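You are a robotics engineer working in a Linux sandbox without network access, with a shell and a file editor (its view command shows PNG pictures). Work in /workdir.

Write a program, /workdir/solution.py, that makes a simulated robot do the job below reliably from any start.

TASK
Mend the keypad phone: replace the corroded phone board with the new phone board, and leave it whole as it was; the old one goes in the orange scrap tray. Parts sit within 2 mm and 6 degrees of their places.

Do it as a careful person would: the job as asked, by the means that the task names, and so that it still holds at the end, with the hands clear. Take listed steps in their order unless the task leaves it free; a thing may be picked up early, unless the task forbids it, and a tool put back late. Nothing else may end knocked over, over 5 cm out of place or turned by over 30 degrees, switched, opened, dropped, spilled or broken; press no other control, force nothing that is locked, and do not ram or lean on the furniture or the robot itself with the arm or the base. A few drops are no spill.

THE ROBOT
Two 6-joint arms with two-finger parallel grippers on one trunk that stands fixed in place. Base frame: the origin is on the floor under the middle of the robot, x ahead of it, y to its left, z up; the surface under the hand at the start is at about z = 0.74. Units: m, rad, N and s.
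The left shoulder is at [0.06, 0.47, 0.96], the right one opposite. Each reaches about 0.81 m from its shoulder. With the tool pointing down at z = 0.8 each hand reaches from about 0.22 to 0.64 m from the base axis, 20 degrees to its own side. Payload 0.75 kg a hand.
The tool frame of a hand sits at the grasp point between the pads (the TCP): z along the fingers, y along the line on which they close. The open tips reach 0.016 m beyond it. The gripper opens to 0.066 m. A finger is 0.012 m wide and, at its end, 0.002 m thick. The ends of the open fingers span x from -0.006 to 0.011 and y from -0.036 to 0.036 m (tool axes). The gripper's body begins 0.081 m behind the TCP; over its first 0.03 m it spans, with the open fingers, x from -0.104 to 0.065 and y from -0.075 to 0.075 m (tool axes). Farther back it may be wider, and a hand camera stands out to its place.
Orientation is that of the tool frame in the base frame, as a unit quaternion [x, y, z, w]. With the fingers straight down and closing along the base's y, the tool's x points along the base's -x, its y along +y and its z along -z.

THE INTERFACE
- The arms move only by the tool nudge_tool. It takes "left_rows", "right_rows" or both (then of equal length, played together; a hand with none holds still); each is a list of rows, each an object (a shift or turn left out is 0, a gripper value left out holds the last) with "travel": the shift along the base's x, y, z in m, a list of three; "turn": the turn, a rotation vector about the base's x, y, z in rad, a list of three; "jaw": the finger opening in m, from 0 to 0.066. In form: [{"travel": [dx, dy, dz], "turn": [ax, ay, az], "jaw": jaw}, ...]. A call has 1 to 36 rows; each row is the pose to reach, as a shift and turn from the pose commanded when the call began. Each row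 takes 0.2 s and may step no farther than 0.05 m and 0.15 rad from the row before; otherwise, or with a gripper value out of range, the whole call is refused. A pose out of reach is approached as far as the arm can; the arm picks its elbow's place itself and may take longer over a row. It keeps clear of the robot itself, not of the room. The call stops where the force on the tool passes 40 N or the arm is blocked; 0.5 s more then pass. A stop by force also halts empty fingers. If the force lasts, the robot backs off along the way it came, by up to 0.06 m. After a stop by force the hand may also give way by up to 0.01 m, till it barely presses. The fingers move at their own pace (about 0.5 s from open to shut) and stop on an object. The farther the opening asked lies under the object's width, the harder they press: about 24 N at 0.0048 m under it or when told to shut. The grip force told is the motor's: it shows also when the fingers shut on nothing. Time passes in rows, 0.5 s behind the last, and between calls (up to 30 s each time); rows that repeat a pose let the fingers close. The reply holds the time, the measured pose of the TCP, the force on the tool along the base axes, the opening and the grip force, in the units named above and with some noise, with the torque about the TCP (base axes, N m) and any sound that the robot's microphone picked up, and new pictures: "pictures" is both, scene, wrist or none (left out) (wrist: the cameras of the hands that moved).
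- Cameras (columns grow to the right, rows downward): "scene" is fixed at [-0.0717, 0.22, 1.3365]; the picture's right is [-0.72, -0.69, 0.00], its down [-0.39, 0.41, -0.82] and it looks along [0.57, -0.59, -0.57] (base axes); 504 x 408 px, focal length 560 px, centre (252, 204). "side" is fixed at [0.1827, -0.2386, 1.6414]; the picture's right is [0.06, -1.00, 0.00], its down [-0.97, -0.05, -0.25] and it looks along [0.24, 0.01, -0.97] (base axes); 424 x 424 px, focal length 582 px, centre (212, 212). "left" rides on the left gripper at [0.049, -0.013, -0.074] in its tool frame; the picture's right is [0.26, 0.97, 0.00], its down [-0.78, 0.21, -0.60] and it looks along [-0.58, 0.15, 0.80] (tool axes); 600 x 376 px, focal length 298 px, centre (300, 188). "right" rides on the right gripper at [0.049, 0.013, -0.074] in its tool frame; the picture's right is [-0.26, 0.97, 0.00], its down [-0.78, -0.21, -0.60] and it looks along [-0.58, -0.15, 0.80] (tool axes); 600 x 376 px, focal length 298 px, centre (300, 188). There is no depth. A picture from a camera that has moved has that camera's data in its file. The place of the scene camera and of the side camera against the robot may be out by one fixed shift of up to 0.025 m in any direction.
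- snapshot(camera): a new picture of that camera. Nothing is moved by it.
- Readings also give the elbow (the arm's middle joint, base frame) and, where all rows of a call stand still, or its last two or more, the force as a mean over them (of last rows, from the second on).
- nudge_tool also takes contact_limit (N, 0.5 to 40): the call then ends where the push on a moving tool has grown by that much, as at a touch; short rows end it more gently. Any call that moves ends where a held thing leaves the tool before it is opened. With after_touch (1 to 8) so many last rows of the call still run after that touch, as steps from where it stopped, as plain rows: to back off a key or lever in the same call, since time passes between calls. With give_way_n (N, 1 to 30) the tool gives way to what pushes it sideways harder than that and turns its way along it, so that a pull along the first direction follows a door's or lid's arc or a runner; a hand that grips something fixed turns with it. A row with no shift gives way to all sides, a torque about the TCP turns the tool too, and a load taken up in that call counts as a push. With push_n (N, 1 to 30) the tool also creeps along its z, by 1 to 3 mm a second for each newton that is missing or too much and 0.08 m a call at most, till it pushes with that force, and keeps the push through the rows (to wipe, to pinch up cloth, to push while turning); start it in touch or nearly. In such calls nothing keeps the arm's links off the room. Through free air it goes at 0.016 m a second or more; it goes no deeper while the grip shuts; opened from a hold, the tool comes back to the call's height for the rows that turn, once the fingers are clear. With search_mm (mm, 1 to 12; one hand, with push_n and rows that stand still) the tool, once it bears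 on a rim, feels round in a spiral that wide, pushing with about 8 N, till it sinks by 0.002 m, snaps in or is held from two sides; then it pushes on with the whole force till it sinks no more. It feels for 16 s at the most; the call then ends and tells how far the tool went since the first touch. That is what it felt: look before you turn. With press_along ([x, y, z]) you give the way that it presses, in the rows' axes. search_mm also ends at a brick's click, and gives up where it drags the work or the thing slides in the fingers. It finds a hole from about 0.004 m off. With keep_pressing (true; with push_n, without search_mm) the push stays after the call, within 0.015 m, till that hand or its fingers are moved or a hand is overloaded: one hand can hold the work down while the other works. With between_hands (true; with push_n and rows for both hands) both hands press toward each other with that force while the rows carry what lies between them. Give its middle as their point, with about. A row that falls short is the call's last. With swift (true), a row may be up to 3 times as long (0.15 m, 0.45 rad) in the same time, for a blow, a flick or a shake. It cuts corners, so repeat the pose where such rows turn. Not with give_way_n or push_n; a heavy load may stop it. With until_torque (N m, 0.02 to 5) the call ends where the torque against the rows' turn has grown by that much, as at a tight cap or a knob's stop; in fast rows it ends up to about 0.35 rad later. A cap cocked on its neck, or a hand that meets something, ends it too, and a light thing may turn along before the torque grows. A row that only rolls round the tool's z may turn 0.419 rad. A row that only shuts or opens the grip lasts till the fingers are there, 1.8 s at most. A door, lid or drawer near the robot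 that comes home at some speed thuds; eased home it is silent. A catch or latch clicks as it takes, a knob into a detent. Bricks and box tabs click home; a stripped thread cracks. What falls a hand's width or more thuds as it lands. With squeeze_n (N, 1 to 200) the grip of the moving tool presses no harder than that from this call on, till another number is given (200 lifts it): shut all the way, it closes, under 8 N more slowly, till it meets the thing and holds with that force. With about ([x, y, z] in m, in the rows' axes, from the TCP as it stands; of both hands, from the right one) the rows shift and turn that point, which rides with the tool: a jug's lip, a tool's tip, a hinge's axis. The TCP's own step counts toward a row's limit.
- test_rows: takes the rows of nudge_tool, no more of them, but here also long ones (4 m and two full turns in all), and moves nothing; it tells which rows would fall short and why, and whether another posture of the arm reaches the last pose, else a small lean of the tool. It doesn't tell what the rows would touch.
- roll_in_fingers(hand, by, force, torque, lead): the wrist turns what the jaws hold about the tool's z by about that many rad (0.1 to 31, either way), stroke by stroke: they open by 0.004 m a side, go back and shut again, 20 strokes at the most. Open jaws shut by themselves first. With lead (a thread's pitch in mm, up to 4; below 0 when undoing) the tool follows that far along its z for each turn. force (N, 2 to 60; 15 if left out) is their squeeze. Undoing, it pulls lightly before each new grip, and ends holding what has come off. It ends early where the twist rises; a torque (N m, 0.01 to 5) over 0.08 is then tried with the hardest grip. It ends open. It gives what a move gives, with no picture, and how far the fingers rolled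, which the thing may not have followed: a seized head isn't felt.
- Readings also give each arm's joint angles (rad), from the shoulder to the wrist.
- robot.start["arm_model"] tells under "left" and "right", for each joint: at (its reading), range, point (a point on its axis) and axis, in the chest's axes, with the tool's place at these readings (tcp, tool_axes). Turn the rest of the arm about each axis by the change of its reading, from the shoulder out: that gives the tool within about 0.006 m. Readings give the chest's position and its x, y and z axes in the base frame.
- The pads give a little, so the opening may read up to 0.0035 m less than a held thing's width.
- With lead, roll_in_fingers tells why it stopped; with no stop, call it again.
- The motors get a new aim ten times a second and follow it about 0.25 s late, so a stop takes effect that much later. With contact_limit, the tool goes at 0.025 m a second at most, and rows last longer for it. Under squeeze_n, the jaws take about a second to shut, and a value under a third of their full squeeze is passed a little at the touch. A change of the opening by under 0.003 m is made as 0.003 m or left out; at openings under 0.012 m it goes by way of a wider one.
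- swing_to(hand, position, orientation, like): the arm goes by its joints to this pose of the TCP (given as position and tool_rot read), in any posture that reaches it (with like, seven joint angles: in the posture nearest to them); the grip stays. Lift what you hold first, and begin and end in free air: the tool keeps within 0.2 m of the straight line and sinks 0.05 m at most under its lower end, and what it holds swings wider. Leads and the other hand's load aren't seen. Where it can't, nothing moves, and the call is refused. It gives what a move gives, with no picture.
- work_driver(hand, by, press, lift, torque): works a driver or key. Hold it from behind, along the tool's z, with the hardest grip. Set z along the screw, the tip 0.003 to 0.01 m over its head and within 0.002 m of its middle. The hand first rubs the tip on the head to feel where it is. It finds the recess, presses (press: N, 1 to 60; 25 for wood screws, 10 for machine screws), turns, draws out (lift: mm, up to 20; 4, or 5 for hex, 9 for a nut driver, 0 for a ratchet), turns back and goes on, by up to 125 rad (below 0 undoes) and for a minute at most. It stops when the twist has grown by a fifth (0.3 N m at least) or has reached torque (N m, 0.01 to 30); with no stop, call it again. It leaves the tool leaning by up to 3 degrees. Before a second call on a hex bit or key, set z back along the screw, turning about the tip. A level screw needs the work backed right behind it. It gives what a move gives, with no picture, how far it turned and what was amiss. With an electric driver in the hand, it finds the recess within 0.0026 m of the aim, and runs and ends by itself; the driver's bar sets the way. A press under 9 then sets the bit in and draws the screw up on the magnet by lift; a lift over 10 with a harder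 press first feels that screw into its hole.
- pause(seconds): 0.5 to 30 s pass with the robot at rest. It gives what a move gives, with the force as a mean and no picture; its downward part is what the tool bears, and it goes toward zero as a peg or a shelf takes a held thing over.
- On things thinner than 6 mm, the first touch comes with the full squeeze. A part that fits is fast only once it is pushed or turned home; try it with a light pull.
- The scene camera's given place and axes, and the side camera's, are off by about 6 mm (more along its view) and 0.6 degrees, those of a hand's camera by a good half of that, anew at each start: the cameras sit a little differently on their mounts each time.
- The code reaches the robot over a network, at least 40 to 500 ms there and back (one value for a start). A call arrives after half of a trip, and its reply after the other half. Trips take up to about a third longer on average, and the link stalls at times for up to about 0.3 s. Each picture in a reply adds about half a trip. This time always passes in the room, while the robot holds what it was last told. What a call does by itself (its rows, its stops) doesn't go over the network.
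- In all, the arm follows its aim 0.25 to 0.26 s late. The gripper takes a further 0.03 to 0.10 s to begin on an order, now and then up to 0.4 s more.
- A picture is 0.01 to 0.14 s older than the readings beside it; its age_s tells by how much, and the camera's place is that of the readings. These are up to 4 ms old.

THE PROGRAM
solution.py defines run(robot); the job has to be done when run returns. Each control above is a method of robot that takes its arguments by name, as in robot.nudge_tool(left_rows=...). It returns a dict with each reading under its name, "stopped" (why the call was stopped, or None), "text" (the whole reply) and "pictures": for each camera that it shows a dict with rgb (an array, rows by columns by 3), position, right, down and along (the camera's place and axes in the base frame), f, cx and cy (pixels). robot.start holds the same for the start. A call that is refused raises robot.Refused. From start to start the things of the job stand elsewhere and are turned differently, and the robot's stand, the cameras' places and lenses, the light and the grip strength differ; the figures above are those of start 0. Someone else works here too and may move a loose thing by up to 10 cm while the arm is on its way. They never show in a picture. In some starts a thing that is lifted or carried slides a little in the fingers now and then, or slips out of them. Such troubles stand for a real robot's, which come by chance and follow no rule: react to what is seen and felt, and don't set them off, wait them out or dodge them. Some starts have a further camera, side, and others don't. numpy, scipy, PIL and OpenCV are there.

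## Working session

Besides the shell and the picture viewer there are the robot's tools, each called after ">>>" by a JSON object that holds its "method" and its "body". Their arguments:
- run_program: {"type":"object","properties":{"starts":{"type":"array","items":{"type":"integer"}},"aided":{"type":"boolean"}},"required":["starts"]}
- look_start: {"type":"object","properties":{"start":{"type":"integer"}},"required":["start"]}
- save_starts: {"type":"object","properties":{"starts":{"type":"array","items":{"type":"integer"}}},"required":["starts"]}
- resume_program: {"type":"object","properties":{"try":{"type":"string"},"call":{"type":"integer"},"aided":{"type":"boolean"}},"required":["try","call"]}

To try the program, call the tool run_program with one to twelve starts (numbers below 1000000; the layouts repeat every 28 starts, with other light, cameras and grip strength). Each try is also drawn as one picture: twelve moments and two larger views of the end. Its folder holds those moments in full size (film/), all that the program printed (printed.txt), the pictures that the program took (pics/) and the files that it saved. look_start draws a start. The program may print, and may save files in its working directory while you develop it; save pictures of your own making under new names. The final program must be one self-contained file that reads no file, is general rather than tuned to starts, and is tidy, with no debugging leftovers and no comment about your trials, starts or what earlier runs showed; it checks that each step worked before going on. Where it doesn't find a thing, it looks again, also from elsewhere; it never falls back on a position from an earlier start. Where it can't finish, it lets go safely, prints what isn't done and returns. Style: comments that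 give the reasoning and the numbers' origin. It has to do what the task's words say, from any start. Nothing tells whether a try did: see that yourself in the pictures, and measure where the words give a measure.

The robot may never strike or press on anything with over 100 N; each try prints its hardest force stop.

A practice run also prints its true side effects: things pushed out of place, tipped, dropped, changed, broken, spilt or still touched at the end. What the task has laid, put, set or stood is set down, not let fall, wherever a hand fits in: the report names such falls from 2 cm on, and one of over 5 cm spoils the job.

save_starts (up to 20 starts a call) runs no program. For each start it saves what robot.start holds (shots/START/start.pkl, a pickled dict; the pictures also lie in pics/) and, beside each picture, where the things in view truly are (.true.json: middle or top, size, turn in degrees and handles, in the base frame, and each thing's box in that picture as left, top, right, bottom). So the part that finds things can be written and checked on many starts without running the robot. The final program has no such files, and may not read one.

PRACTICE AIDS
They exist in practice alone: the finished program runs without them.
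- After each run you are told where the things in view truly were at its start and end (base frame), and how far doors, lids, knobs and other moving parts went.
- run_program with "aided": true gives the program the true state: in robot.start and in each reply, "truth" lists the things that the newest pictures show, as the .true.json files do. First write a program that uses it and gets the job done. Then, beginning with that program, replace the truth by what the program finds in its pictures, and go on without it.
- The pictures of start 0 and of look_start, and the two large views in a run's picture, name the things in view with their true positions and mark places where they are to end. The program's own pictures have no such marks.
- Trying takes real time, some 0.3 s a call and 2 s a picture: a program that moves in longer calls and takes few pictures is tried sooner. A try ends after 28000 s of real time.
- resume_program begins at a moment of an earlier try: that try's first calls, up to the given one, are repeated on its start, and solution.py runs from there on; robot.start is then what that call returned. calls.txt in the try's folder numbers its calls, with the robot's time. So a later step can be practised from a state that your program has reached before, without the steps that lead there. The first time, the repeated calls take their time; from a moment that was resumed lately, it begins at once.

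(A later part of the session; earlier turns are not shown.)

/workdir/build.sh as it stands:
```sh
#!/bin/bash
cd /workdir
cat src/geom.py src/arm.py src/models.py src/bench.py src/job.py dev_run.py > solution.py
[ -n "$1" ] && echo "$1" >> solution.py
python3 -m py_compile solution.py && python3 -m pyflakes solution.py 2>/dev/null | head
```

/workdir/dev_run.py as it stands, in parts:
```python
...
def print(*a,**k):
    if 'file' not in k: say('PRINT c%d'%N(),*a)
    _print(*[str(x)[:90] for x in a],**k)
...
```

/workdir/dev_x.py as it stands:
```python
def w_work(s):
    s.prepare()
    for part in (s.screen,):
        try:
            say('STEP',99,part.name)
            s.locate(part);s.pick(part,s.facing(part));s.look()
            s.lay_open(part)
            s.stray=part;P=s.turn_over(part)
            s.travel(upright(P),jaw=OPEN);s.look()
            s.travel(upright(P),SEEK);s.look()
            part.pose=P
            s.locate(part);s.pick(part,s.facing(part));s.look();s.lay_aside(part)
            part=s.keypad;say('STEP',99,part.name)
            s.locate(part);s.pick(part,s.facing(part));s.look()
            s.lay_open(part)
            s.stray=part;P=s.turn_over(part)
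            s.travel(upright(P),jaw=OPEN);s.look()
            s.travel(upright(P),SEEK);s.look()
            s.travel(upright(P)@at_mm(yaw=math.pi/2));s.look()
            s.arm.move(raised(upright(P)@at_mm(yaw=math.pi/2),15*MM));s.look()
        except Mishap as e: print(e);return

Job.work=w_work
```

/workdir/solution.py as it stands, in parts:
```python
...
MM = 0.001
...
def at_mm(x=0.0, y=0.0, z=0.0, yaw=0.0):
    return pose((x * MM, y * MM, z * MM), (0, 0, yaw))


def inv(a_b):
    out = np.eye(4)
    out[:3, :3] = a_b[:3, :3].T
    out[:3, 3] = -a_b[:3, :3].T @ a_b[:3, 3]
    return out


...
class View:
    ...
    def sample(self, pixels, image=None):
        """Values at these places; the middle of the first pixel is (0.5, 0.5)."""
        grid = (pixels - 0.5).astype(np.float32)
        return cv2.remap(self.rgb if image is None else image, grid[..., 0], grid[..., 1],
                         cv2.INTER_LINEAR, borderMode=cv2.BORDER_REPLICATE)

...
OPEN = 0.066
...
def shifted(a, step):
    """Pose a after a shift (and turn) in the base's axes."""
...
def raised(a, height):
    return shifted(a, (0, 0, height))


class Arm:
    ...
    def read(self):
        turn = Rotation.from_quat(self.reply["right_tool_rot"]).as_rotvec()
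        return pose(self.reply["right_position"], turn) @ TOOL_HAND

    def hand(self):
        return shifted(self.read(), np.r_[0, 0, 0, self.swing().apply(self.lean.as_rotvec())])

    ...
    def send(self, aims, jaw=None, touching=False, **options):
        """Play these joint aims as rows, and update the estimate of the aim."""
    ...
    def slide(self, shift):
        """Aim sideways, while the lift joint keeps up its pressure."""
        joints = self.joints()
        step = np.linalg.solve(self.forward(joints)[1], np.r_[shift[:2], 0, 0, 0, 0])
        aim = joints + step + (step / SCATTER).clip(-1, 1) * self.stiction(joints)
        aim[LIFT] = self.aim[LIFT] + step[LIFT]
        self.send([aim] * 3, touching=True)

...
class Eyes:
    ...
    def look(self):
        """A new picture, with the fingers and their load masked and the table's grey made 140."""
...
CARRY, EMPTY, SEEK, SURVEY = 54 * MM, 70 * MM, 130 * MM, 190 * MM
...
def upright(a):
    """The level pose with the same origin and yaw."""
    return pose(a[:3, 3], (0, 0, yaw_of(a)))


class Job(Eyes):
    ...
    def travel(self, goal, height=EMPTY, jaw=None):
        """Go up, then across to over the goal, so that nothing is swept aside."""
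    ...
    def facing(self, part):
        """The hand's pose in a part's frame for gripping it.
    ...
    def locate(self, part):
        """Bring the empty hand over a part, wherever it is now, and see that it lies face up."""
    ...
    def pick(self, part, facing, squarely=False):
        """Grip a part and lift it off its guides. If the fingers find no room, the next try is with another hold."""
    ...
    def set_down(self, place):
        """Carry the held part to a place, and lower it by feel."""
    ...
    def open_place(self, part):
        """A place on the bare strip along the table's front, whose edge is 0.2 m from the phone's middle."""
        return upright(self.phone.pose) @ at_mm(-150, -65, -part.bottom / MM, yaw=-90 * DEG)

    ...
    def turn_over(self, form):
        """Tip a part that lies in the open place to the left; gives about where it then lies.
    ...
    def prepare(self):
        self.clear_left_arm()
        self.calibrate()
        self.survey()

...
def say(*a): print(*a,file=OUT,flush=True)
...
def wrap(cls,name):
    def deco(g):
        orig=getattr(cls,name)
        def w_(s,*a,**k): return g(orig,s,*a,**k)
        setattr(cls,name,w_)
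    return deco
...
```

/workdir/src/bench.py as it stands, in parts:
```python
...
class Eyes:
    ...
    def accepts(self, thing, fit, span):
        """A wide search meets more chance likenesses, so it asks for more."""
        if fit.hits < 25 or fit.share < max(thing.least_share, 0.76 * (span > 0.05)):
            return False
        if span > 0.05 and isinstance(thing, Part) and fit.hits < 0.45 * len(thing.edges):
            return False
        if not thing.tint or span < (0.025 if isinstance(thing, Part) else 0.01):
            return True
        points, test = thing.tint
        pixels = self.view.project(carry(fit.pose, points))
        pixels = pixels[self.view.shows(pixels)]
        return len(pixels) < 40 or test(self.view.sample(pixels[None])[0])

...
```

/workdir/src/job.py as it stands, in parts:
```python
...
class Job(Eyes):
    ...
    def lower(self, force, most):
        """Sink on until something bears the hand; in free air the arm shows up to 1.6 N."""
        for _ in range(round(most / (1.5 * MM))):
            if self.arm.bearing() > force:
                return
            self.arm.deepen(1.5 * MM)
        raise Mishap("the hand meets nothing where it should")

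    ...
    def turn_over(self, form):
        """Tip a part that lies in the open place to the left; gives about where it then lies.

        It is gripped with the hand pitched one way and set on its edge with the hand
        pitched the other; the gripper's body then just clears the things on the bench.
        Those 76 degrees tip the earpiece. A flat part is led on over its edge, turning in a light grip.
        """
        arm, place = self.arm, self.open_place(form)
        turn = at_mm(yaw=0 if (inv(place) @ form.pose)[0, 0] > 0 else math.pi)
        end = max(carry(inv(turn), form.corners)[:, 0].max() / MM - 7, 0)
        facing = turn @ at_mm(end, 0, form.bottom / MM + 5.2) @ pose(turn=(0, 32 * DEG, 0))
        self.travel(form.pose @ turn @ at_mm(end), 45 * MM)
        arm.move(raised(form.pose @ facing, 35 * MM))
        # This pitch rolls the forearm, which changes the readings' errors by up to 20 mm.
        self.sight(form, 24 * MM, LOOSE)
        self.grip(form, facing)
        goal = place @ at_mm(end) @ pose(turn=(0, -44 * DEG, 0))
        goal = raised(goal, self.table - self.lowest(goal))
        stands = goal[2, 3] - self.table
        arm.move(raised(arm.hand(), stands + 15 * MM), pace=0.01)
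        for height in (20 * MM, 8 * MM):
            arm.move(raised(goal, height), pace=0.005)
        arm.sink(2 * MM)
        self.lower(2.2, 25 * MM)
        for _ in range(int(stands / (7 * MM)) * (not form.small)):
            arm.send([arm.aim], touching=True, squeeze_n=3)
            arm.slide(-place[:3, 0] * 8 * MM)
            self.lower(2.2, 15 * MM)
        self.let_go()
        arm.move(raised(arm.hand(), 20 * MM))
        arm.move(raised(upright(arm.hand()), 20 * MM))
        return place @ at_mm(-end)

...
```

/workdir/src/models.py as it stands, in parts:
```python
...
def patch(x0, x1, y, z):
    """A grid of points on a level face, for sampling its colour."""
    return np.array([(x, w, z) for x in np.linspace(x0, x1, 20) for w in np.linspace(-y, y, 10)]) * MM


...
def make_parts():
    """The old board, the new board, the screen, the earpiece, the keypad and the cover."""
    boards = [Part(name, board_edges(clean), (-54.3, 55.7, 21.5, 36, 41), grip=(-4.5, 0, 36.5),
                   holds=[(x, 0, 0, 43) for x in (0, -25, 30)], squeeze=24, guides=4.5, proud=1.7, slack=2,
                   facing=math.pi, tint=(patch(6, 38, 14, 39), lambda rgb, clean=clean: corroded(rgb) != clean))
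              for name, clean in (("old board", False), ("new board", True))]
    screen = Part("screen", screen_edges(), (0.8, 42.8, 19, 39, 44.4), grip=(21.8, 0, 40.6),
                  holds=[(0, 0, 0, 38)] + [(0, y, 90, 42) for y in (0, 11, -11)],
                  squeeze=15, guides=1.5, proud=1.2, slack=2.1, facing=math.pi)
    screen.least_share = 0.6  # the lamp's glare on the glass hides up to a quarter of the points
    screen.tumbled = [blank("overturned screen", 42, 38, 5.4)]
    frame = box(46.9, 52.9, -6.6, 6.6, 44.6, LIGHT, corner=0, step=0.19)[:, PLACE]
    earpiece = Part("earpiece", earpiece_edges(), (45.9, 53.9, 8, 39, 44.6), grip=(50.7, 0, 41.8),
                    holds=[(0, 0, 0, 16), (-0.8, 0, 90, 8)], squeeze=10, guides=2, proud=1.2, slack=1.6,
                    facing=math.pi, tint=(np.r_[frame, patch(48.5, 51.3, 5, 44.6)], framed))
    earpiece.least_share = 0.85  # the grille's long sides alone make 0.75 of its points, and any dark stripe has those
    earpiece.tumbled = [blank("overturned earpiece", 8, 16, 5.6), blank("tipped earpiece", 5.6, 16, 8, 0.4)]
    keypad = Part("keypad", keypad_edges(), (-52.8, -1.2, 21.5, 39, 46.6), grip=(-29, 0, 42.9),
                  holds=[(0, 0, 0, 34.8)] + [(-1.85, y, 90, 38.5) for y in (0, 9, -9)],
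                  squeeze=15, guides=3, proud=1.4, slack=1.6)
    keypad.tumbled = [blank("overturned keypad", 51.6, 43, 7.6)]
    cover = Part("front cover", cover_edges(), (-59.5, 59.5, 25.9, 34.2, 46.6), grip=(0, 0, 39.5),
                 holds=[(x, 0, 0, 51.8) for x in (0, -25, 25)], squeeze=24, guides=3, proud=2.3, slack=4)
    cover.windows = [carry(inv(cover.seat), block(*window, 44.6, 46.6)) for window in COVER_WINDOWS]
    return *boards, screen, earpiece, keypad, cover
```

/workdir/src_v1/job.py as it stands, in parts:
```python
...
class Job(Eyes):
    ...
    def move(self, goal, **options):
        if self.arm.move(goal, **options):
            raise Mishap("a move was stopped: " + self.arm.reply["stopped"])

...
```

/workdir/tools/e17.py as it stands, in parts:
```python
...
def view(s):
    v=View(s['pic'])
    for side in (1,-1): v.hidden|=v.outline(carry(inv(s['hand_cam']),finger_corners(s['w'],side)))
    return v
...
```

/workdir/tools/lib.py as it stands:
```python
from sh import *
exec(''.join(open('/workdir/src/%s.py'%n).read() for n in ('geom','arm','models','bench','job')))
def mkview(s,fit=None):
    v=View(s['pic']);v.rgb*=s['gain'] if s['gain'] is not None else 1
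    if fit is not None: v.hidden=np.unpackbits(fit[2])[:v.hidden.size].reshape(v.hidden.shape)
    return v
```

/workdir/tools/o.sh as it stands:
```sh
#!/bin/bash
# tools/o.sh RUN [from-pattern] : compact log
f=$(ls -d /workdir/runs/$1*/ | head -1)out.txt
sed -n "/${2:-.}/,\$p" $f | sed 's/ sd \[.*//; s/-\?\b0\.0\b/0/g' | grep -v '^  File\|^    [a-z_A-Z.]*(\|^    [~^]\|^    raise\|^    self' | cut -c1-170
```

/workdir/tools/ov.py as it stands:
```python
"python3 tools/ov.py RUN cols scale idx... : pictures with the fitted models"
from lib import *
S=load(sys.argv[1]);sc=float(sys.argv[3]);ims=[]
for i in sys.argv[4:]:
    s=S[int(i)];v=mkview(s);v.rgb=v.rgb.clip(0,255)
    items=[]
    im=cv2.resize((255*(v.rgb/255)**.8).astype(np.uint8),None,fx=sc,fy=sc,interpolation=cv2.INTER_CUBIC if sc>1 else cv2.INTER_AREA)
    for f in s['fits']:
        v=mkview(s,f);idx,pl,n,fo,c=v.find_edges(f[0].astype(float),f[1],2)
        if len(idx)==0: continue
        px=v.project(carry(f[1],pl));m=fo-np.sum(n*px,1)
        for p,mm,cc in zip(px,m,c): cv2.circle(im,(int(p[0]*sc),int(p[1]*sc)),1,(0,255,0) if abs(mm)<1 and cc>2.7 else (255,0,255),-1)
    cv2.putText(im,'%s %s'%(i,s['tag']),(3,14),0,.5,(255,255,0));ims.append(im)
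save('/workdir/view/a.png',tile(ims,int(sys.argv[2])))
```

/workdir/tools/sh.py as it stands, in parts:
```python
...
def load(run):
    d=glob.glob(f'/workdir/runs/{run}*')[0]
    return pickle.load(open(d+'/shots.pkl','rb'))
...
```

```bash
cd /workdir && python3 - <<'E'
import pickle,numpy as np
L=pickle.load(open('runs/032_start13/log.pkl','rb'))
for i,(n,k,r) in enumerate(L):
    if 176<=i+120<=199 and 'right_position' in r: print(i+120,n,np.round(np.array(r['right_position'])*1e3,1),r.get('right_mean force'),r['right_width'],r['right_grasp_force'],k.get('squeeze_n'))
E
```

```text
176 nudge_tool [ 298.2 -310.6  794.7] [1.1, 1.52, -1.57] 0.0372 13.6 None
177 nudge_tool [ 297.4 -311.2  793.1] [-0.57, -0.45, 0.62] 0.0372 13.6 None
178 nudge_tool [ 297.1 -311.6  792. ] [-0.51, -0.65, 0.97] 0.0372 13.9 None
179 nudge_tool [ 296.8 -312.1  791.2] [-0.12, 0.35, 1.1] 0.0372 13.5 None
180 nudge_tool [ 295.9 -313.2  788.6] [-0.57, -0.27, 0.9] 0.0372 13.0 None
181 nudge_tool [ 295.3 -313.7  787.7] [-0.3, -0.09, 0.75] 0.0372 13.2 None
182 nudge_tool [ 294.9 -314.5  786. ] [0.25, -0.41, 1.43] 0.0372 13.4 None
183 nudge_tool [ 294.4 -317.   785.2] [0.13, -0.6, 4.28] 0.0372 13.8 None
184 nudge_tool [ 294.3 -317.1  785.2] [0.8, 0.06, 3.71] 0.0378 3.7 3
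185 nudge_tool [ 292.3 -311.6  785.3] [-0.98, -2.07, 1.44] 0.0378 3.6 None
186 nudge_tool [ 292.3 -311.5  785.3] [-0.88, -1.48, 3.1] 0.0378 3.9 None
187 nudge_tool [ 292.3 -312.4  783.9] [-0.55, -1.4, 5.47] 0.0378 3.9 None
188 nudge_tool [ 292.3 -312.4  783.8] [-0.11, -0.98, 5.2] 0.0378 3.6 3
189 nudge_tool [ 290.5 -309.1  783.6] [0.39, -2.21, 3.55] 0.0378 3.2 None
190 nudge_tool [ 290.4 -309.   783.6] [-0.06, -1.98, 3.62] 0.0378 4.1 3
191 nudge_tool [ 289.2 -304.7  783.3] [0.28, -1.97, 3.28] 0.0378 4.2 None
192 nudge_tool [ 289.1 -304.6  783.3] [-0.03, -2.26, 3.35] 0.0378 3.4 3
193 nudge_tool [ 286.8 -299.1  783.4] [-0.89, -2.03, 1.57] 0.0378 3.6 None
194 nudge_tool [ 286.8 -298.8  783.2] [-0.63, -1.47, 3.68] 0.0378 3.1 None
195 nudge_tool [ 286.8 -298.8  783.2] [-0.46, -1.69, 3.61] 0.0378 3.1 3
196 nudge_tool [ 284.1 -292.5  783.1] [-0.67, -2.06, 0.97] 0.0378 4.1 None
197 nudge_tool [ 283.8 -292.9  782.7] [-0.18, -1.24, 3.22] 0.0378 3.8 None
198 nudge_tool [ 283.8 -292.9  782.8] None 0.0378 4.1 None
199 nudge_tool [ 283.7 -292.9  782.7] [0.52, 0.62, -0.18] 0.0476 0.0 None
```

```bash
cd /workdir && python3 - <<'E'
p='src/job.py';s=open(p).read()
s=s.replace("""        for _ in range(int(stands / (7 * MM)) * (not form.small)):
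            arm.send([arm.aim], touching=True, squeeze_n=3)
            arm.slide(-place[:3, 0] * 8 * MM)
            self.lower(2.2, 15 * MM)
""","""        if not form.small:
            # Pads that slide down the part's sides no longer hinder its turning.
            arm.send([arm.aim], touching=True, squeeze_n=2)
            arm.move(arm.hand() @ inv(goal) @ shifted(goal, (0, 0, -0.45 * stands) - place[:3, 0] * stands), pace=0.003)
""")
s=s.replace("arm.move(arm.hand() @ inv(goal) @ shifted(goal, (0, 0, -0.45 * stands) - place[:3, 0] * stands), pace=0.003)","arm.move(shifted(arm.hand(), -stands * (place[:3, 0] + (0, 0, 0.45))), pace=0.003)")
open(p,'w').write(s)
E
cat >> dev_x.py <<'E'
@wrap(Job,'let_go')
def w_lg(o,s):
    if s.arm.hand()[2,2]<0.85:
        h,s.held=s.held,None;s.look();s.held=h
    return o(s)
E
./build.sh; cat dev_x.py >> solution.py
```

```text
(no output)
```

>>> {"method": "resume_program", "body": {"try": "024_start13", "call": 119}}

```text
start 13: the program ran to its end; ended at 452 s after 190 calls; force stops 0; side effects: none; picture: runs/033_start13/film.png
truly, at the start (base frame, m): new phone board middle [0.395, -0.15, 0.755], turned -87.0 degrees; small phone screen middle [0.467, -0.245, 0.782], turned -90.0 degrees; black keypad middle [0.418, -0.245, 0.783], turned -90.0 degrees; red front cover middle [0.445, -0.245, 0.78], turned -90.0 degrees; scrap top [0.445, -0.05, 0.744], turned -90.0 degrees; orange scrap tray middle [0.445, -0.05, 0.751], turned -90.0 degrees; woofer middle [0.315, 0.105, 0.756], turned -90.0 degrees; woofer middle [0.405, 0.105, 0.756], turned -90.0 degrees; blue board rest middle [0.394, -0.15, 0.746], turned -87.0 degrees; tweeter middle [0.49, 0.105, 0.752], turned -90.0 degrees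; grey front panel middle [0.405, 0.197, 0.748], turned -90.0 degrees; phone holder middle [0.445, -0.245, 0.762], turned -90.0 degrees; grey parts rest middle [0.43, -0.35, 0.746], turned -90.0 degrees; green parts rest middle [0.43, -0.425, 0.746], turned -90.0 degrees; brown speaker cabinet middle [0.405, 0.3, 0.771], turned -90.0 degrees; phone leaflet middle [0.626, -0.292, 0.887], turned -90.0 degrees
truly, at the end (base frame, m): new phone board middle [0.395, -0.15, 0.755], turned -87.0 degrees; small phone screen middle [0.437, -0.352, 0.754], turned 90.0 degrees; earpiece middle [0.336, -0.289, 0.742], turned -91.0 degrees; black keypad middle [0.383, -0.35, 0.756], turned -91.0 degrees; red front cover middle [0.415, -0.426, 0.758], turned -90.0 degrees; corroded phone board middle [0.445, -0.245, 0.779], turned -90.0 degrees; scrap top [0.445, -0.05, 0.744], turned -90.0 degrees; grey parts rest middle [0.43, -0.35, 0.746], turned -90.0 degrees; green parts rest middle [0.43, -0.425, 0.746], turned -90.0 degrees; phone holder middle [0.445, -0.245, 0.762], turned -90.0 degrees; phone leaflet middle [0.626, -0.292, 0.887], turned -90.0 degrees; blue board rest middle [0.394, -0.15, 0.746], turned -87.0 degrees; woofer middle [0.315, 0.105, 0.756], turned -90.0 degrees; brown speaker cabinet middle [0.405, 0.3, 0.771], turned -90.0 degrees; grey front panel middle [0.405, 0.197, 0.748], turned -90.0 degrees; woofer middle [0.405, 0.105, 0.756], turned -90.0 degrees
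the screen is not seen in the fingers
Not done: the new board is not in the phone; the earpiece is not in the phone; the keypad 
calls 309 pics 27 172s
```

```bash
cd /workdir && tools/o.sh 033 "jaws c1[67]" | grep -v "deepen\|settle\|BAD.*spot<seek\|spot<seek.*BAD\|move.*travel" | cut -c1-135; python3 tools/ov.py 033 3 0.8 7 8 9 13 14 15 22 23 24
```

```text
    jaws c166 [-0.2 0.1 0|0 0 0.1] w 37.2 g 13.1 b 0.7
    move c167 turn_over [0 0 49.8|0 0 0] err [-0.4 0.7 0.3|0.1 0.1 0] b -1.3 w 37.2
    move c168 turn_over [14.8 9.9 6.1|-76.3 -2.6 1.0] err [-2.0 -3.0 0.1|-3.6 5.3 1.4] b -0.7 w 37.2
    move c169 turn_over [2.0 3.0 -12.1|3.6 -5.3 -1.4] err [2.0 2.2 -2.2|0 0 -0.6] b -0.1 w 37.2
    sink c170 2.0 [-0.2 -0.1 -0.8|0.2 -0.1 0.1] b 1.3
    move c178 turn_over [-0.8 34.8 -15.6|0 0 0] err [-1.0 -1.9 1.0|-0.5 0.2 0] b -0.2 w 37.8
    jaws c181 [0.1 0.1 0|0 0 0] w 46.8 g 0.1 b 0.1
    move c182 let_go<turn_over [0 0 11.8|0 0 0] err [0.6 0.3 -1.5|-0.2 0 -0.1] b -0.4 w 46.8
    move c183 turn_over [0 0 20.0|0 0 0] err [-0.2 -0.1 -1.3|0 0 0] b 0.2 w 46.8
    move c184 turn_over [0 0 20.0|46.2 0.2 0.7] err [2.6 2.9 2.0|1.8 -0.7 -3.8] b -0.3 w 46.8
  #13 c197 measure<spot<seek overturned screen 80 1.00  d [12.2 -4.6 0|-0.5 0.4 -2.6] hand [-14.3 3.5 127.7|-1.0 0.9 -177.4]
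  #14 c200 measure<spot<visit overturned screen 80 1.00  d [-1.7 -1.4 -0.4|-0.1 0.3 0.7] hand [0.7 0.9 68.0|0.5 -0.6 -0.5]
    move c203 turn_over<locate [-0.4 0.2 -5.8|31.8 -0.2 -0.3] err [0 0.8 0.3|1.4 -1.4 -2.1] b 1.2 w 65.8
  #15 c204 measure<sight<turn_over overturned screen 80 1.00  d [10.7 -14.1 -6.4|-0.6 -1.4 -0.2] hand [3.1 13.2 44.2|2.5 34.8 -1.3]
    move c205 grip<turn_over<locate [-14.2 -15.6 -34.0|-2.7 2.1 2.0] err [-0.8 -1.3 -1.8|0.1 0.1 0.2] b 0.1 w 46.8
  #16 c206 measure<sight<grip overturned screen 78 1.00  d [-0.6 -0.3 -0.2|-0.5 0.8 0.4] hand [20.3 -0.6 8.4|0.5 31.3 -0.1]
    move c210 grip<turn_over<locate [-0.7 2.9 -4.1|-0.1 0.6 0.1] err [-1.0 -0.6 -0.2|0 0.1 -0.2] b 0.4 w 46.8
  #17 c213 measure<sight<close_on overturned screen 80 1.00  d [-0.2 -0.2 0.1|0 0 0.1] hand [13.6 0.7 2.6|0.4 31.5 -0.3]
    jaws c214 [-1.0 -0.2 0.3|0 0.1 0.2] w 37.2 g 9.5 b -0.4
    move c215 turn_over<locate [0 0 50.2|0 0 0] err [0.9 0.5 -0.7|0.3 0.1 0.4] b -1.2 w 37.2
    move c216 turn_over<locate [20.5 5.6 7.0|-75.9 -2.4 2.3] err [-0.8 -2.4 0.9|-3.5 5.3 1.6] b -1.0 w 37.2
    move c217 turn_over<locate [0.8 2.4 -12.9|3.5 -5.3 -1.6] err [1.3 2.9 -1.9|0.2 -0.3 -0.1] b -0.6 w 37.2
    sink c218 2.0 [-0.8 -0.9 -1.7|-0.2 0.2 0] b 0.5
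    move c226 turn_over<locate [-0.8 35.2 -15.8|0 0 0] err [-1.1 -1.7 0.8|-0.7 0.3 0] b 0.1 w 37.8
    jaws c229 [0.1 0.3 0.1|0.1 -0.1 0] w 46.8 g 0 b -0.5
    move c230 let_go<turn_over<locate [0 0 10.6|0 0 0] err [0.4 -0.3 -1.4|-0.5 0.1 0.1] b -1.0 w 46.8
    move c231 turn_over<locate [0 0 20.0|0 0 0] err [0.3 0.1 -1.2|0.2 -0.1 0.1] b -0.3 w 46.8
    move c232 turn_over<locate [0 0 20.0|46.0 0.6 0.6] err [3.0 3.2 1.3|1.9 -0.6 -3.7] b -0.3 w 46.8
  #19 c235 measure<spot<seek screen 154 0.81  d [9.7 -5.8 -0.8|-0.4 1.3 -1.6] hand [-19.1 5.8 130.2|0.6 -1.3 -0.8]
  #20 c241 measure<spot<visit screen 138 0.72  d [-0.8 -1.2 0.2|0.2 -1.3 0.7] hand [1.2 0.6 68.6|-0.2 0 178.8]
    move c242 grip<pick [-0.8 1.2 -58.8|0.1 0 1.2] err [-1.0 -0.6 -1.3|0.2 0.2 -0.2] b 1.2 w 46.8
  #21 c243 measure<sight<grip screen 134 0.70  d [-2.0 -1.1 0|-1.0 1.2 0.6] hand [2.4 -0.1 8.5|0.7 -1.0 -0.8]
    move c249 grip<pick [0.7 0.7 -6.8|0 0.1 0] err [-0.6 -0.2 -0.3|0.2 -0.3 0] b -0.1 w 46.8
  #22 c252 measure<sight<close_on screen 138 0.72  d [0.5 0 -0.1|0 0 -0.1] hand [-0.8 0.1 0.4|0.3 0.2 0]
  #23 c260 measure<sight<close_on screen 138 0.72  d [0 -0.2 0|0 0 0] hand [0.1 0.4 0.1|0.2 0.2 -0.1]
    jaws c261 [-0.1 0.3 0|0.3 0.1 0.2] w 37.2 g 14.3 b -0.1
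    move c262 pick [0 0 4.0|0 0 0] err [-1.4 -1.0 -2.0|-0.3 0.5 0] b -2.0 w 37.2
    move c263 pick [1.4 1.0 6.0|0.3 -0.5 0] err [-1.2 -1.1 -2.1|-0.3 0.3 -0.1] b -1.5 w 37.2
  #24 c264 check_hold<look screen 97 0.63  d [-0.2 0.3 0.2|0.2 0 0.1] hand [0.1 0 -0.1|0 0.4 0]
  #24 c264 check_hold<look screen 97 0.63  d [-0.2 0.3 0.3|0.2 0 0.1] hand [0.1 0 -0.2|-0.1 0.5 0.1]
  #25 c270 check_hold<look<visit screen 90 0.57 BAD d [0 0 0.1|-0.1 0.3 0.1] hand [0.1 0 -0.2|0 0.2 -0.1]
  #25 c270 check_hold<look<visit screen 91 0.58 BAD d [0 0 0.1|-0.9 0.2 0.3] hand [0.1 0 -0.3|0.9 0.2 -0.2]
PRINT c270 the screen is not seen in the fingers
  #26 c273 check_hold<look<visit screen 77 0.49 BAD d [0 0 0|-0.2 -0.2 0.2] hand [0.1 0 -0.1|0.2 0.6 -0.1]
  #26 c273 check_hold<look<visit screen 87 0.56 BAD d [4.7 0.1 0.7|-0.7 3.2 0.1] hand [-4.6 0 -1.1|0.7 -2.7 -0.1]
    jaws c306 [-0.3 0 -0.1|0 0 0.2] w 47.3 g 0 b 0.6
    move c307 let_go<withdraw [0 0 11.8|0 0 0] err [-1.5 -0.1 -0.5|0 0.2 0.1] b -1.9 w 47.3
PRINT c309 Not done: the new board is not in the phone; the earpiece is not in the phone; the keypad 
PRINT c309 calls 309 pics 27 172s
```

View /workdir/view/a.png

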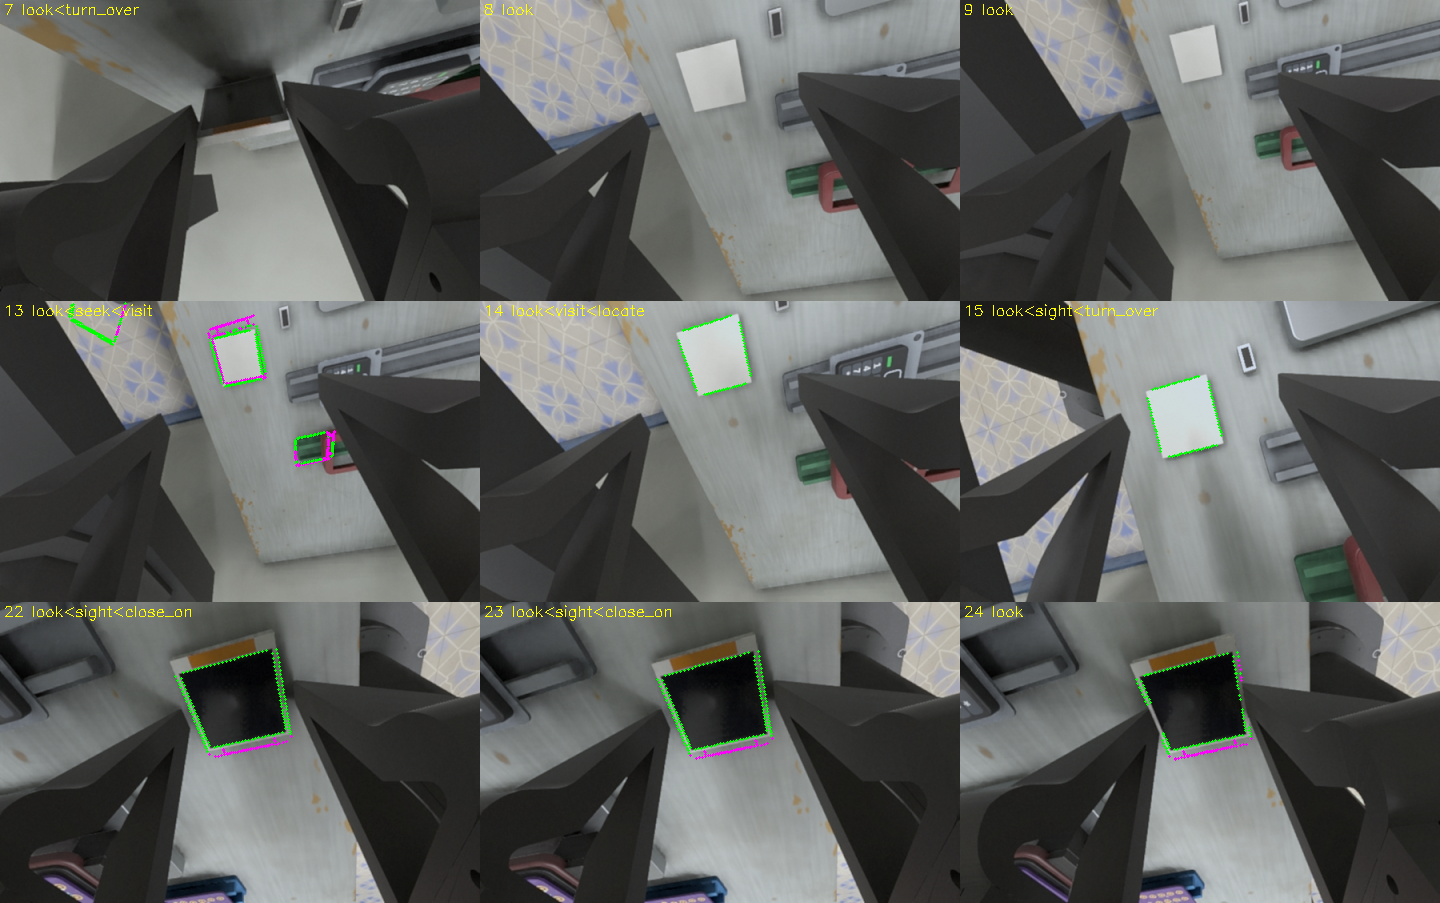

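```bash
cd /workdir && python3 - <<'E'
p='src/models.py';s=open(p).read()
s=s.replace("squeeze=15, guides=1.5, proud=1.2, slack=2.1, facing=math.pi)","squeeze=15, guides=1.5, proud=1.2, slack=2.1, facing=math.pi, tint=(patch(2, 4.3, 10, 44.4), orange))")
open(p,'w').write(s)
p='src/bench.py';s=open(p).read()
s=s.replace("        return len(pixels) < 40 or test(self.view.sample(pixels[None])[0])","        return test(self.view.sample(pixels[None])[0]) if len(pixels) > 40 else not isinstance(thing, Part)")
open(p,'w').write(s)
E
cat > dev_x.py <<'E'
def w_work(s):
    s.prepare()
    try:
        part=s.keypad;say('STEP',99,part.name)
        s.locate(part);s.pick(part,s.facing(part));s.look()
        s.set_down(s.open_place(part)@at_mm(yaw=math.pi))
        s.stray=part;part.bottom+=2*MM;P=s.turn_over(part);part.bottom-=2*MM
        s.travel(upright(P),jaw=OPEN);s.look()
        s.travel(upright(P),SEEK);s.look()
        s.travel(upright(P)@at_mm(yaw=math.pi/2));s.look()
        s.arm.move(raised(upright(P)@at_mm(yaw=math.pi/2),20*MM));s.look()
        s.travel(upright(P)@at_mm(yaw=-math.pi/2));s.look()
        s.travel(upright(P)@at_mm(30,40,yaw=-math.pi/2),SEEK);s.look()
    except Mishap as e: print(e);return
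Job.work=w_work
E
./build.sh; cat dev_x.py >> solution.py
```

```text
(no output)
```

>>> {"method": "resume_program", "body": {"try": "024_start13", "call": 119}}

```text
start 13: the program ran to its end; ended at 280 s after 76 calls; force stops 0; side effects: none; picture: runs/034_start13/film.png
truly, at the start (base frame, m): new phone board middle [0.395, -0.15, 0.755], turned -87.0 degrees; small phone screen middle [0.467, -0.245, 0.782], turned -90.0 degrees; black keypad middle [0.418, -0.245, 0.783], turned -90.0 degrees; red front cover middle [0.445, -0.245, 0.78], turned -90.0 degrees; scrap top [0.445, -0.05, 0.744], turned -90.0 degrees; orange scrap tray middle [0.445, -0.05, 0.751], turned -90.0 degrees; woofer middle [0.315, 0.105, 0.756], turned -90.0 degrees; woofer middle [0.405, 0.105, 0.756], turned -90.0 degrees; blue board rest middle [0.394, -0.15, 0.746], turned -87.0 degrees; tweeter middle [0.49, 0.105, 0.752], turned -90.0 degrees; grey front panel middle [0.405, 0.197, 0.748], turned -90.0 degrees; phone holder middle [0.445, -0.245, 0.762], turned -90.0 degrees; grey parts rest middle [0.43, -0.35, 0.746], turned -90.0 degrees; green parts rest middle [0.43, -0.425, 0.746], turned -90.0 degrees; brown speaker cabinet middle [0.405, 0.3, 0.771], turned -90.0 degrees; phone leaflet middle [0.626, -0.292, 0.887], turned -90.0 degrees
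truly, at the end (base frame, m): new phone board middle [0.395, -0.15, 0.755], turned -87.0 degrees; small phone screen middle [0.467, -0.245, 0.782], turned -90.0 degrees; earpiece middle [0.336, -0.289, 0.742], turned -91.0 degrees; black keypad middle [0.301, -0.336, 0.744], turned 11.0 degrees; red front cover middle [0.415, -0.426, 0.758], turned -90.0 degrees; corroded phone board middle [0.446, -0.245, 0.779], turned -89.0 degrees; scrap top [0.445, -0.05, 0.744], turned -90.0 degrees; grey parts rest middle [0.43, -0.35, 0.746], turned -90.0 degrees; green parts rest middle [0.43, -0.425, 0.746], turned -90.0 degrees; phone holder middle [0.445, -0.245, 0.762], turned -90.0 degrees; blue board rest middle [0.394, -0.15, 0.746], turned -87.0 degrees; woofer middle [0.315, 0.105, 0.756], turned -90.0 degrees; brown speaker cabinet middle [0.405, 0.3, 0.771], turned -90.0 degrees; grey front panel middle [0.405, 0.197, 0.748], turned -90.0 degrees; woofer middle [0.405, 0.105, 0.756], turned -90.0 degrees; phone leaflet middle [0.626, -0.292, 0.887], turned -90.0 degrees
a move was stopped in row 7 (right hand): the held thing left the tool; the commanded pose
Not done: the new board is not in the phone; the earpiece is not in the phone; the keypad 
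calls 195 pics 8 72s
```

```bash
cd /workdir && tools/o.sh 034 "turn_over" | grep -v "settle\|move.*travel" | cut -c1-235 | tail -22; python3 tools/ov.py 034 3 0.8 5 6 7
```

```text
    move c156 turn_over [0.1 0.9 -1.8|33.0 0.2 -1.1] err [0.4 1.1 0.6|1.3 -1.2 -2.1] b 1.2 w 44.2
  #4 c157 measure<sight<turn_over keypad 273 0.88  d [-11.7 12.0 -6.7|-0.9 -1.2 -0.7] hand [-3.5 -12.3 45.5|-49.4 1.1 171.9]
    move c158 grip<turn_over [-12.6 -18.3 -34.0|-0.1 0.4 1.3] err [-0.4 0.3 -0.3|0.3 -0.3 -0.1] b 1.2 w 44.2
  #5 c159 measure<sight<grip keypad 254 0.90  d [0.7 2.6 -0.5|1.2 0.7 0.4] hand [-22.5 -1.9 11.5|-51.0 2.4 172.5]
    move c163 grip<turn_over [0.5 2.7 -5.5|-0.4 0.2 0] err [-2.0 -0.5 -0.2|0.1 0.1 0.3] b 0.3 w 44.2
  #6 c177 measure<sight<close_on keypad 251 0.91  d [-0.2 -0.7 0|0 0 0.1] hand [-16.3 1.9 3.8|49.1 -0.2 -173.0]
  #7 c190 measure<sight<close_on keypad 256 0.91  d [0.1 -0.1 0|0 0 0] hand [-16.8 0.2 3.6|49.1 -0.5 -173.2]
    jaws c191 [0.2 0 0.3|0.1 -0.1 0.1] w 34.2 g 13.2 b 0.3
   !! 192 None stopped in row 7 (right hand): the held thing left the tool; the commanded pose is now the
PRINT c192 a move was stopped in row 7 (right hand): the held thing left the tool; the commanded pose
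PRINT c195 Not done: the new board is not in the phone; the earpiece is not in the phone; the keypad 
PRINT c195 calls 195 pics 8 72s
```

View /workdir/view/a.png

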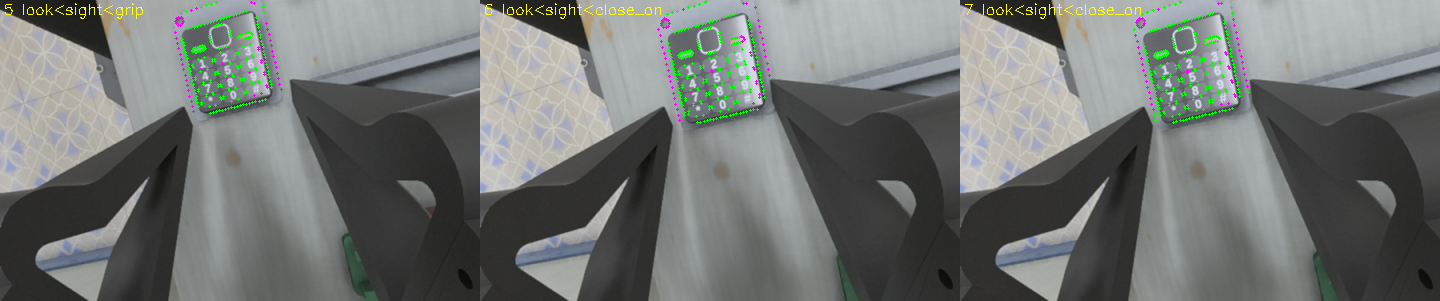

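```bash
cd /workdir && python3 - <<'E'
p='src/job.py';s=open(p).read()
s=s.replace("[:, 0].max() / MM - 7, 0)","[:, 0].max() / MM - 8, 0)")
open(p,'w').write(s)
E
./build.sh; sed -i 's/\.max() \/ MM - 8, 0)/.max() \/ MM - (14 if form is self.keypad else 8), 0)/' solution.py; sed -i 's/part.bottom+=2\*MM;P=s.turn_over(part);part.bottom-=2\*MM/part.bottom+=1*MM;P=s.turn_over(part);part.bottom-=1*MM/' dev_x.py; sed -i 's/^    except Mishap/        part.pose=P;s.locate(part);s.pick(part,s.facing(part));s.look();s.lay_aside(part)\n    except Mishap/' dev_x.py; cat dev_x.py >> solution.py
```

```text
(no output)
```

>>> {"method": "resume_program", "body": {"try": "024_start13", "call": 119}}

```text
start 13: the program ran to its end; ended at 526 s after 235 calls; force stops 0; side effects: none; picture: runs/035_start13/film.png
truly, at the start (base frame, m): new phone board middle [0.395, -0.15, 0.755], turned -87.0 degrees; small phone screen middle [0.467, -0.245, 0.782], turned -90.0 degrees; black keypad middle [0.418, -0.245, 0.783], turned -90.0 degrees; red front cover middle [0.445, -0.245, 0.78], turned -90.0 degrees; scrap top [0.445, -0.05, 0.744], turned -90.0 degrees; orange scrap tray middle [0.445, -0.05, 0.751], turned -90.0 degrees; woofer middle [0.315, 0.105, 0.756], turned -90.0 degrees; woofer middle [0.405, 0.105, 0.756], turned -90.0 degrees; blue board rest middle [0.394, -0.15, 0.746], turned -87.0 degrees; tweeter middle [0.49, 0.105, 0.752], turned -90.0 degrees; grey front panel middle [0.405, 0.197, 0.748], turned -90.0 degrees; phone holder middle [0.445, -0.245, 0.762], turned -90.0 degrees; grey parts rest middle [0.43, -0.35, 0.746], turned -90.0 degrees; green parts rest middle [0.43, -0.425, 0.746], turned -90.0 degrees; brown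 speaker cabinet middle [0.405, 0.3, 0.771], turned -90.0 degrees; phone leaflet middle [0.626, -0.292, 0.887], turned -90.0 degrees
truly, at the end (base frame, m): new phone board middle [0.395, -0.15, 0.755], turned -87.0 degrees; small phone screen middle [0.467, -0.245, 0.782], turned -90.0 degrees; earpiece middle [0.336, -0.289, 0.742], turned -91.0 degrees; black keypad middle [0.38, -0.352, 0.756], turned -91.0 degrees; red front cover middle [0.415, -0.426, 0.758], turned -90.0 degrees; corroded phone board middle [0.446, -0.245, 0.779], turned -89.0 degrees; scrap top [0.445, -0.05, 0.744], turned -90.0 degrees; grey parts rest middle [0.43, -0.35, 0.746], turned -90.0 degrees; green parts rest middle [0.43, -0.425, 0.746], turned -90.0 degrees; phone holder middle [0.445, -0.245, 0.762], turned -90.0 degrees; blue board rest middle [0.394, -0.15, 0.746], turned -87.0 degrees; phone leaflet middle [0.626, -0.292, 0.887], turned -90.0 degrees; woofer middle [0.315, 0.105, 0.756], turned -90.0 degrees; brown speaker cabinet middle [0.405, 0.3, 0.771], turned -90.0 degrees; grey front panel middle [0.405, 0.197, 0.748], turned -90.0 degrees; woofer middle [0.405, 0.105, 0.756], turned -90.0 degrees
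Not done: the new board is not in the phone; the earpiece is not in the phone; the keypad 
calls 354 pics 34 242s
```

```bash
cd /workdir && tools/o.sh 035 "turn_over" | grep "#\|jaws\|PRINT" | grep -v "keypad.*BAD" | cut -c1-135 | tail -22; python3 tools/ov.py 035 3 0.8 8 9 10 11 12 13 18 19 20
```

```text
  #16 c234 measure<spot<seek overturned keypad 80 1.00  d [2.9 -5.3 1.2|1.4 -1.1 175.7] hand [-22.6 -48.8 125.5|0.1 0.7 -86.4]
  #17 c240 measure<spot<visit overturned keypad 80 1.00  d [3.5 3.0 -1.0|1.9 -1.1 0.8] hand [-1.9 -0.8 65.7|-1.2 2.3 -0.6]
  #18 c247 measure<sight<turn_over overturned keypad 80 1.00  d [-10.2 14.5 -6.7|-0.8 1.3 -0.6] hand [-7.7 -14.4 44.0|-0.8 -34.6 -1.6]
  #19 c249 measure<sight<grip overturned keypad 59 1.00  d [0.6 1.6 -0.1|2.4 -0.2 0.6] hand [-24.8 -1.8 11.7|-2.7 -31.7 0.1]
  #20 c260 measure<sight<close_on overturned keypad 67 1.00  d [-0.1 -0.5 0|0 -0.1 0] hand [-17.0 -0.4 2.8|-0.8 -32.0 0]
  #21 c268 measure<sight<close_on overturned keypad 64 1.00  d [-0.1 0 0|0 0 0.1] hand [-17.3 0 2.2|-0.6 -31.7 0]
    jaws c269 [0.6 0.2 0.2|-0.1 0 -0.3] w 42.3 g 9.2 b 0.6
    jaws c284 [0 0.1 0|0 -0.1 0] w 51.8 g 0 b -0.2
  #25 c296 measure<spot<seek keypad 285 0.96  d [5.2 -8.3 0.3|-3.7 0.1 -177.2] hand [14.3 -7.6 125.8|1.3 0.6 176.0]
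  #26 c302 measure<spot<visit keypad 250 0.84  d [1.0 1.7 0.1|0.6 2.1 0.8] hand [-0.9 -1.8 65.5|-0.5 0.5 -1.0]
  #27 c304 measure<sight<grip keypad 254 0.86  d [1.3 0.8 -0.7|0.7 -0.5 0.4] hand [-1.4 0.5 9.4|-0.5 0.1 -0.2]
  #28 c321 measure<sight<close_on keypad 245 0.84  d [-0.5 -0.2 -0.1|-0.1 0 0.1] hand [0.2 1.0 0.7|0.2 -0.3 -0.2]
  #29 c326 measure<sight<close_on keypad 245 0.84  d [0.2 0 0|-0.1 -0.1 0] hand [-0.7 0.5 0.2|0.1 0 0]
  #30 c334 measure<sight<close_on keypad 246 0.85  d [0.2 0.2 0|0 0 0] hand [0.2 0 0.4|0 -0.1 0.1]
    jaws c335 [-0.4 -0.3 0|-0.1 0.1 0] w 34.2 g 15.0 b 0.3
  #31 c338 check_hold<look keypad 203 0.83  d [-0.2 0.4 0.1|0.1 0 -0.1] hand [0.1 0 0.3|0 0 0.1]
  #32 c341 check_hold<look<visit keypad 232 0.94  d [-0.1 0 0.1|0.1 0 0] hand [0.2 0 0.2|-0.1 0 0.1]
  #32 c341 measure<spot<visit grey rest 129 0.94  d [-2.4 -0.8 -0.5|0.7 -0.1 0] hand [-47.7 2.4 58.8|-2.6 4.7 0.1]
    jaws c349 [0.3 0.1 0.1|0 0 0] w 44.2 g 0 b -0.7
  #33 c351 measure<lay_aside keypad 282 0.95  d [0.3 -0.3 -0.2|1.6 -0.1 0.1] hand [-0.6 0.5 10.4|-1.8 0.3 0]
PRINT c354 Not done: the new board is not in the phone; the earpiece is not in the phone; the keypad 
PRINT c354 calls 354 pics 34 242s
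```

View /workdir/view/a.png

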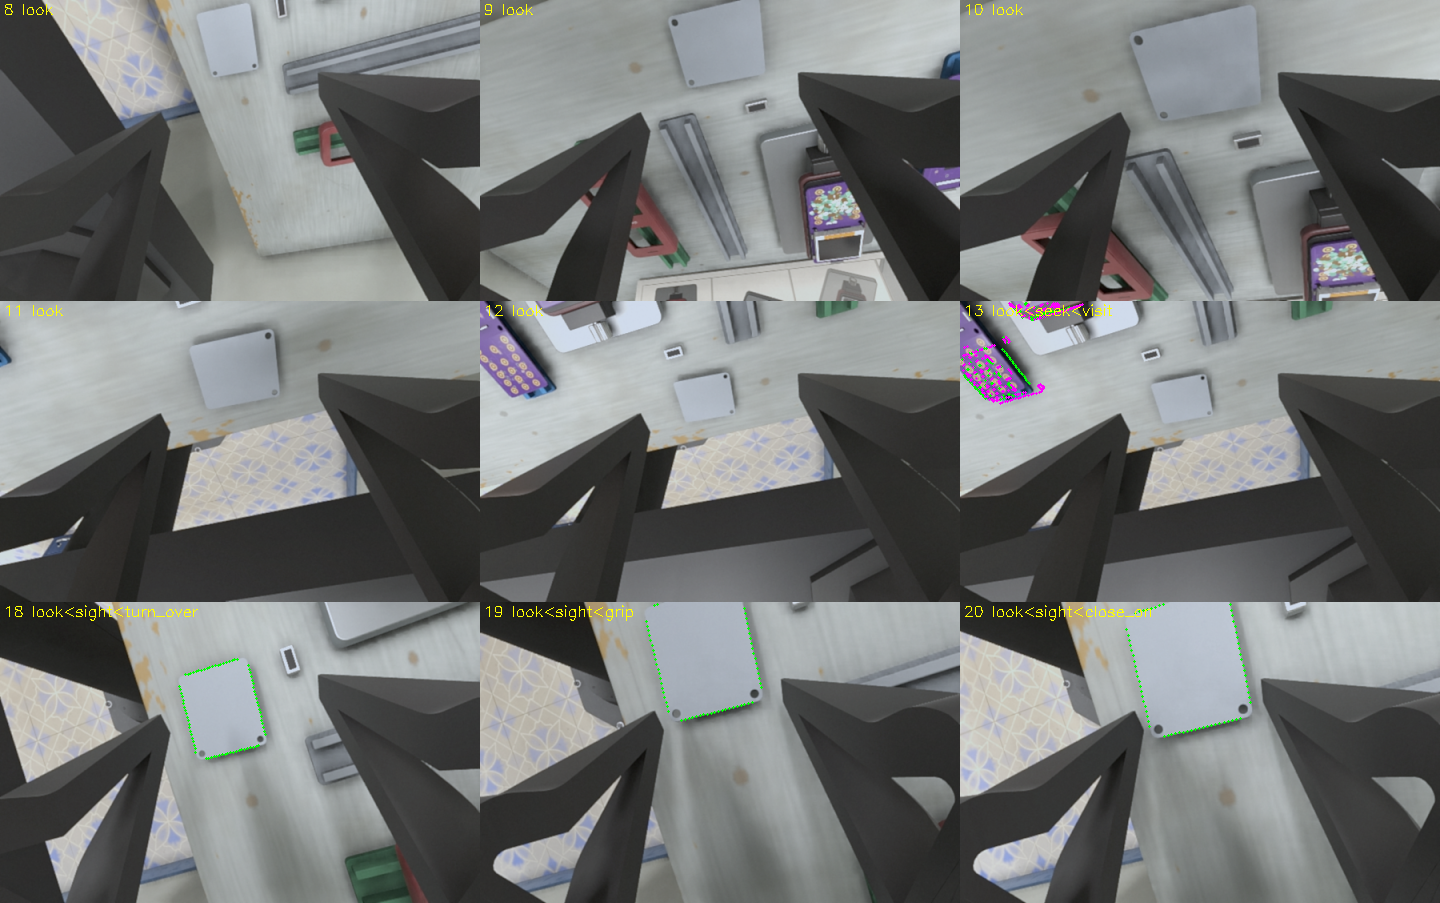

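```bash
cd /workdir; grep CHECKP runs/024_start14/out.txt; ./build.sh "STOP=3"; tail -2 solution.py
```

```text
CHECKPOINT 0 call 8
CHECKPOINT 1 call 39
CHECKPOINT 2 call 69
DROPS={}   # step -> distance (mm) into the first long carry at which the jaws are opened, to practise recovery
STOP=3
```

>>> {"method": "resume_program", "body": {"try": "024_start14", "call": 69}}

```text
start 14: the program ran to its end; ended at 338 s after 144 calls; force stops 0; side effects: none; picture: runs/036_start14/film.png
truly, at the start (base frame, m): new phone board middle [0.415, -0.147, 0.755], turned -82.0 degrees; small phone screen middle [0.467, -0.245, 0.782], turned -90.0 degrees; black keypad middle [0.418, -0.245, 0.783], turned -90.0 degrees; red front cover middle [0.445, -0.245, 0.78], turned -90.0 degrees; scrap top [0.445, -0.05, 0.744], turned -90.0 degrees; woofer middle [0.315, 0.105, 0.756], turned -90.0 degrees; orange scrap tray middle [0.445, -0.05, 0.751], turned -90.0 degrees; woofer middle [0.405, 0.105, 0.756], turned -90.0 degrees; blue board rest middle [0.414, -0.147, 0.746], turned -82.0 degrees; tweeter middle [0.49, 0.105, 0.752], turned -90.0 degrees; grey front panel middle [0.405, 0.197, 0.748], turned -90.0 degrees; grey parts rest middle [0.43, -0.35, 0.746], turned -90.0 degrees; green parts rest middle [0.43, -0.425, 0.746], turned -90.0 degrees; phone holder middle [0.445, -0.245, 0.762], turned -90.0 degrees; brown speaker cabinet middle [0.405, 0.3, 0.771], turned -90.0 degrees; phone leaflet middle [0.621, -0.257, 0.887], turned -93.0 degrees
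truly, at the end (base frame, m): new phone board middle [0.415, -0.147, 0.755], turned -82.0 degrees; small phone screen middle [0.466, -0.245, 0.782], turned -90.0 degrees; earpiece middle [0.334, -0.284, 0.742], turned -91.0 degrees; black keypad middle [0.381, -0.35, 0.756], turned -90.0 degrees; red front cover middle [0.423, -0.425, 0.758], turned -90.0 degrees; corroded phone board middle [0.445, -0.245, 0.779], turned -90.0 degrees; scrap top [0.445, -0.05, 0.744], turned -90.0 degrees; phone holder middle [0.445, -0.245, 0.762], turned -90.0 degrees; grey parts rest middle [0.43, -0.35, 0.746], turned -90.0 degrees; blue board rest middle [0.414, -0.147, 0.746], turned -82.0 degrees; green parts rest middle [0.43, -0.425, 0.746], turned -90.0 degrees; woofer middle [0.315, 0.105, 0.756], turned -90.0 degrees; brown speaker cabinet middle [0.405, 0.3, 0.771], turned -90.0 degrees; phone leaflet middle [0.621, -0.257, 0.887], turned -93.0 degrees; grey front panel middle [0.405, 0.197, 0.748], turned -90.0 degrees; orange scrap tray middle [0.445, -0.05, 0.751], turned -90.0 degrees
a move was stopped in row 6 (right hand): the held thing left the tool; the commanded pose
the earpiece has slipped out of the fingers
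calls 213 pics 17 117s
```

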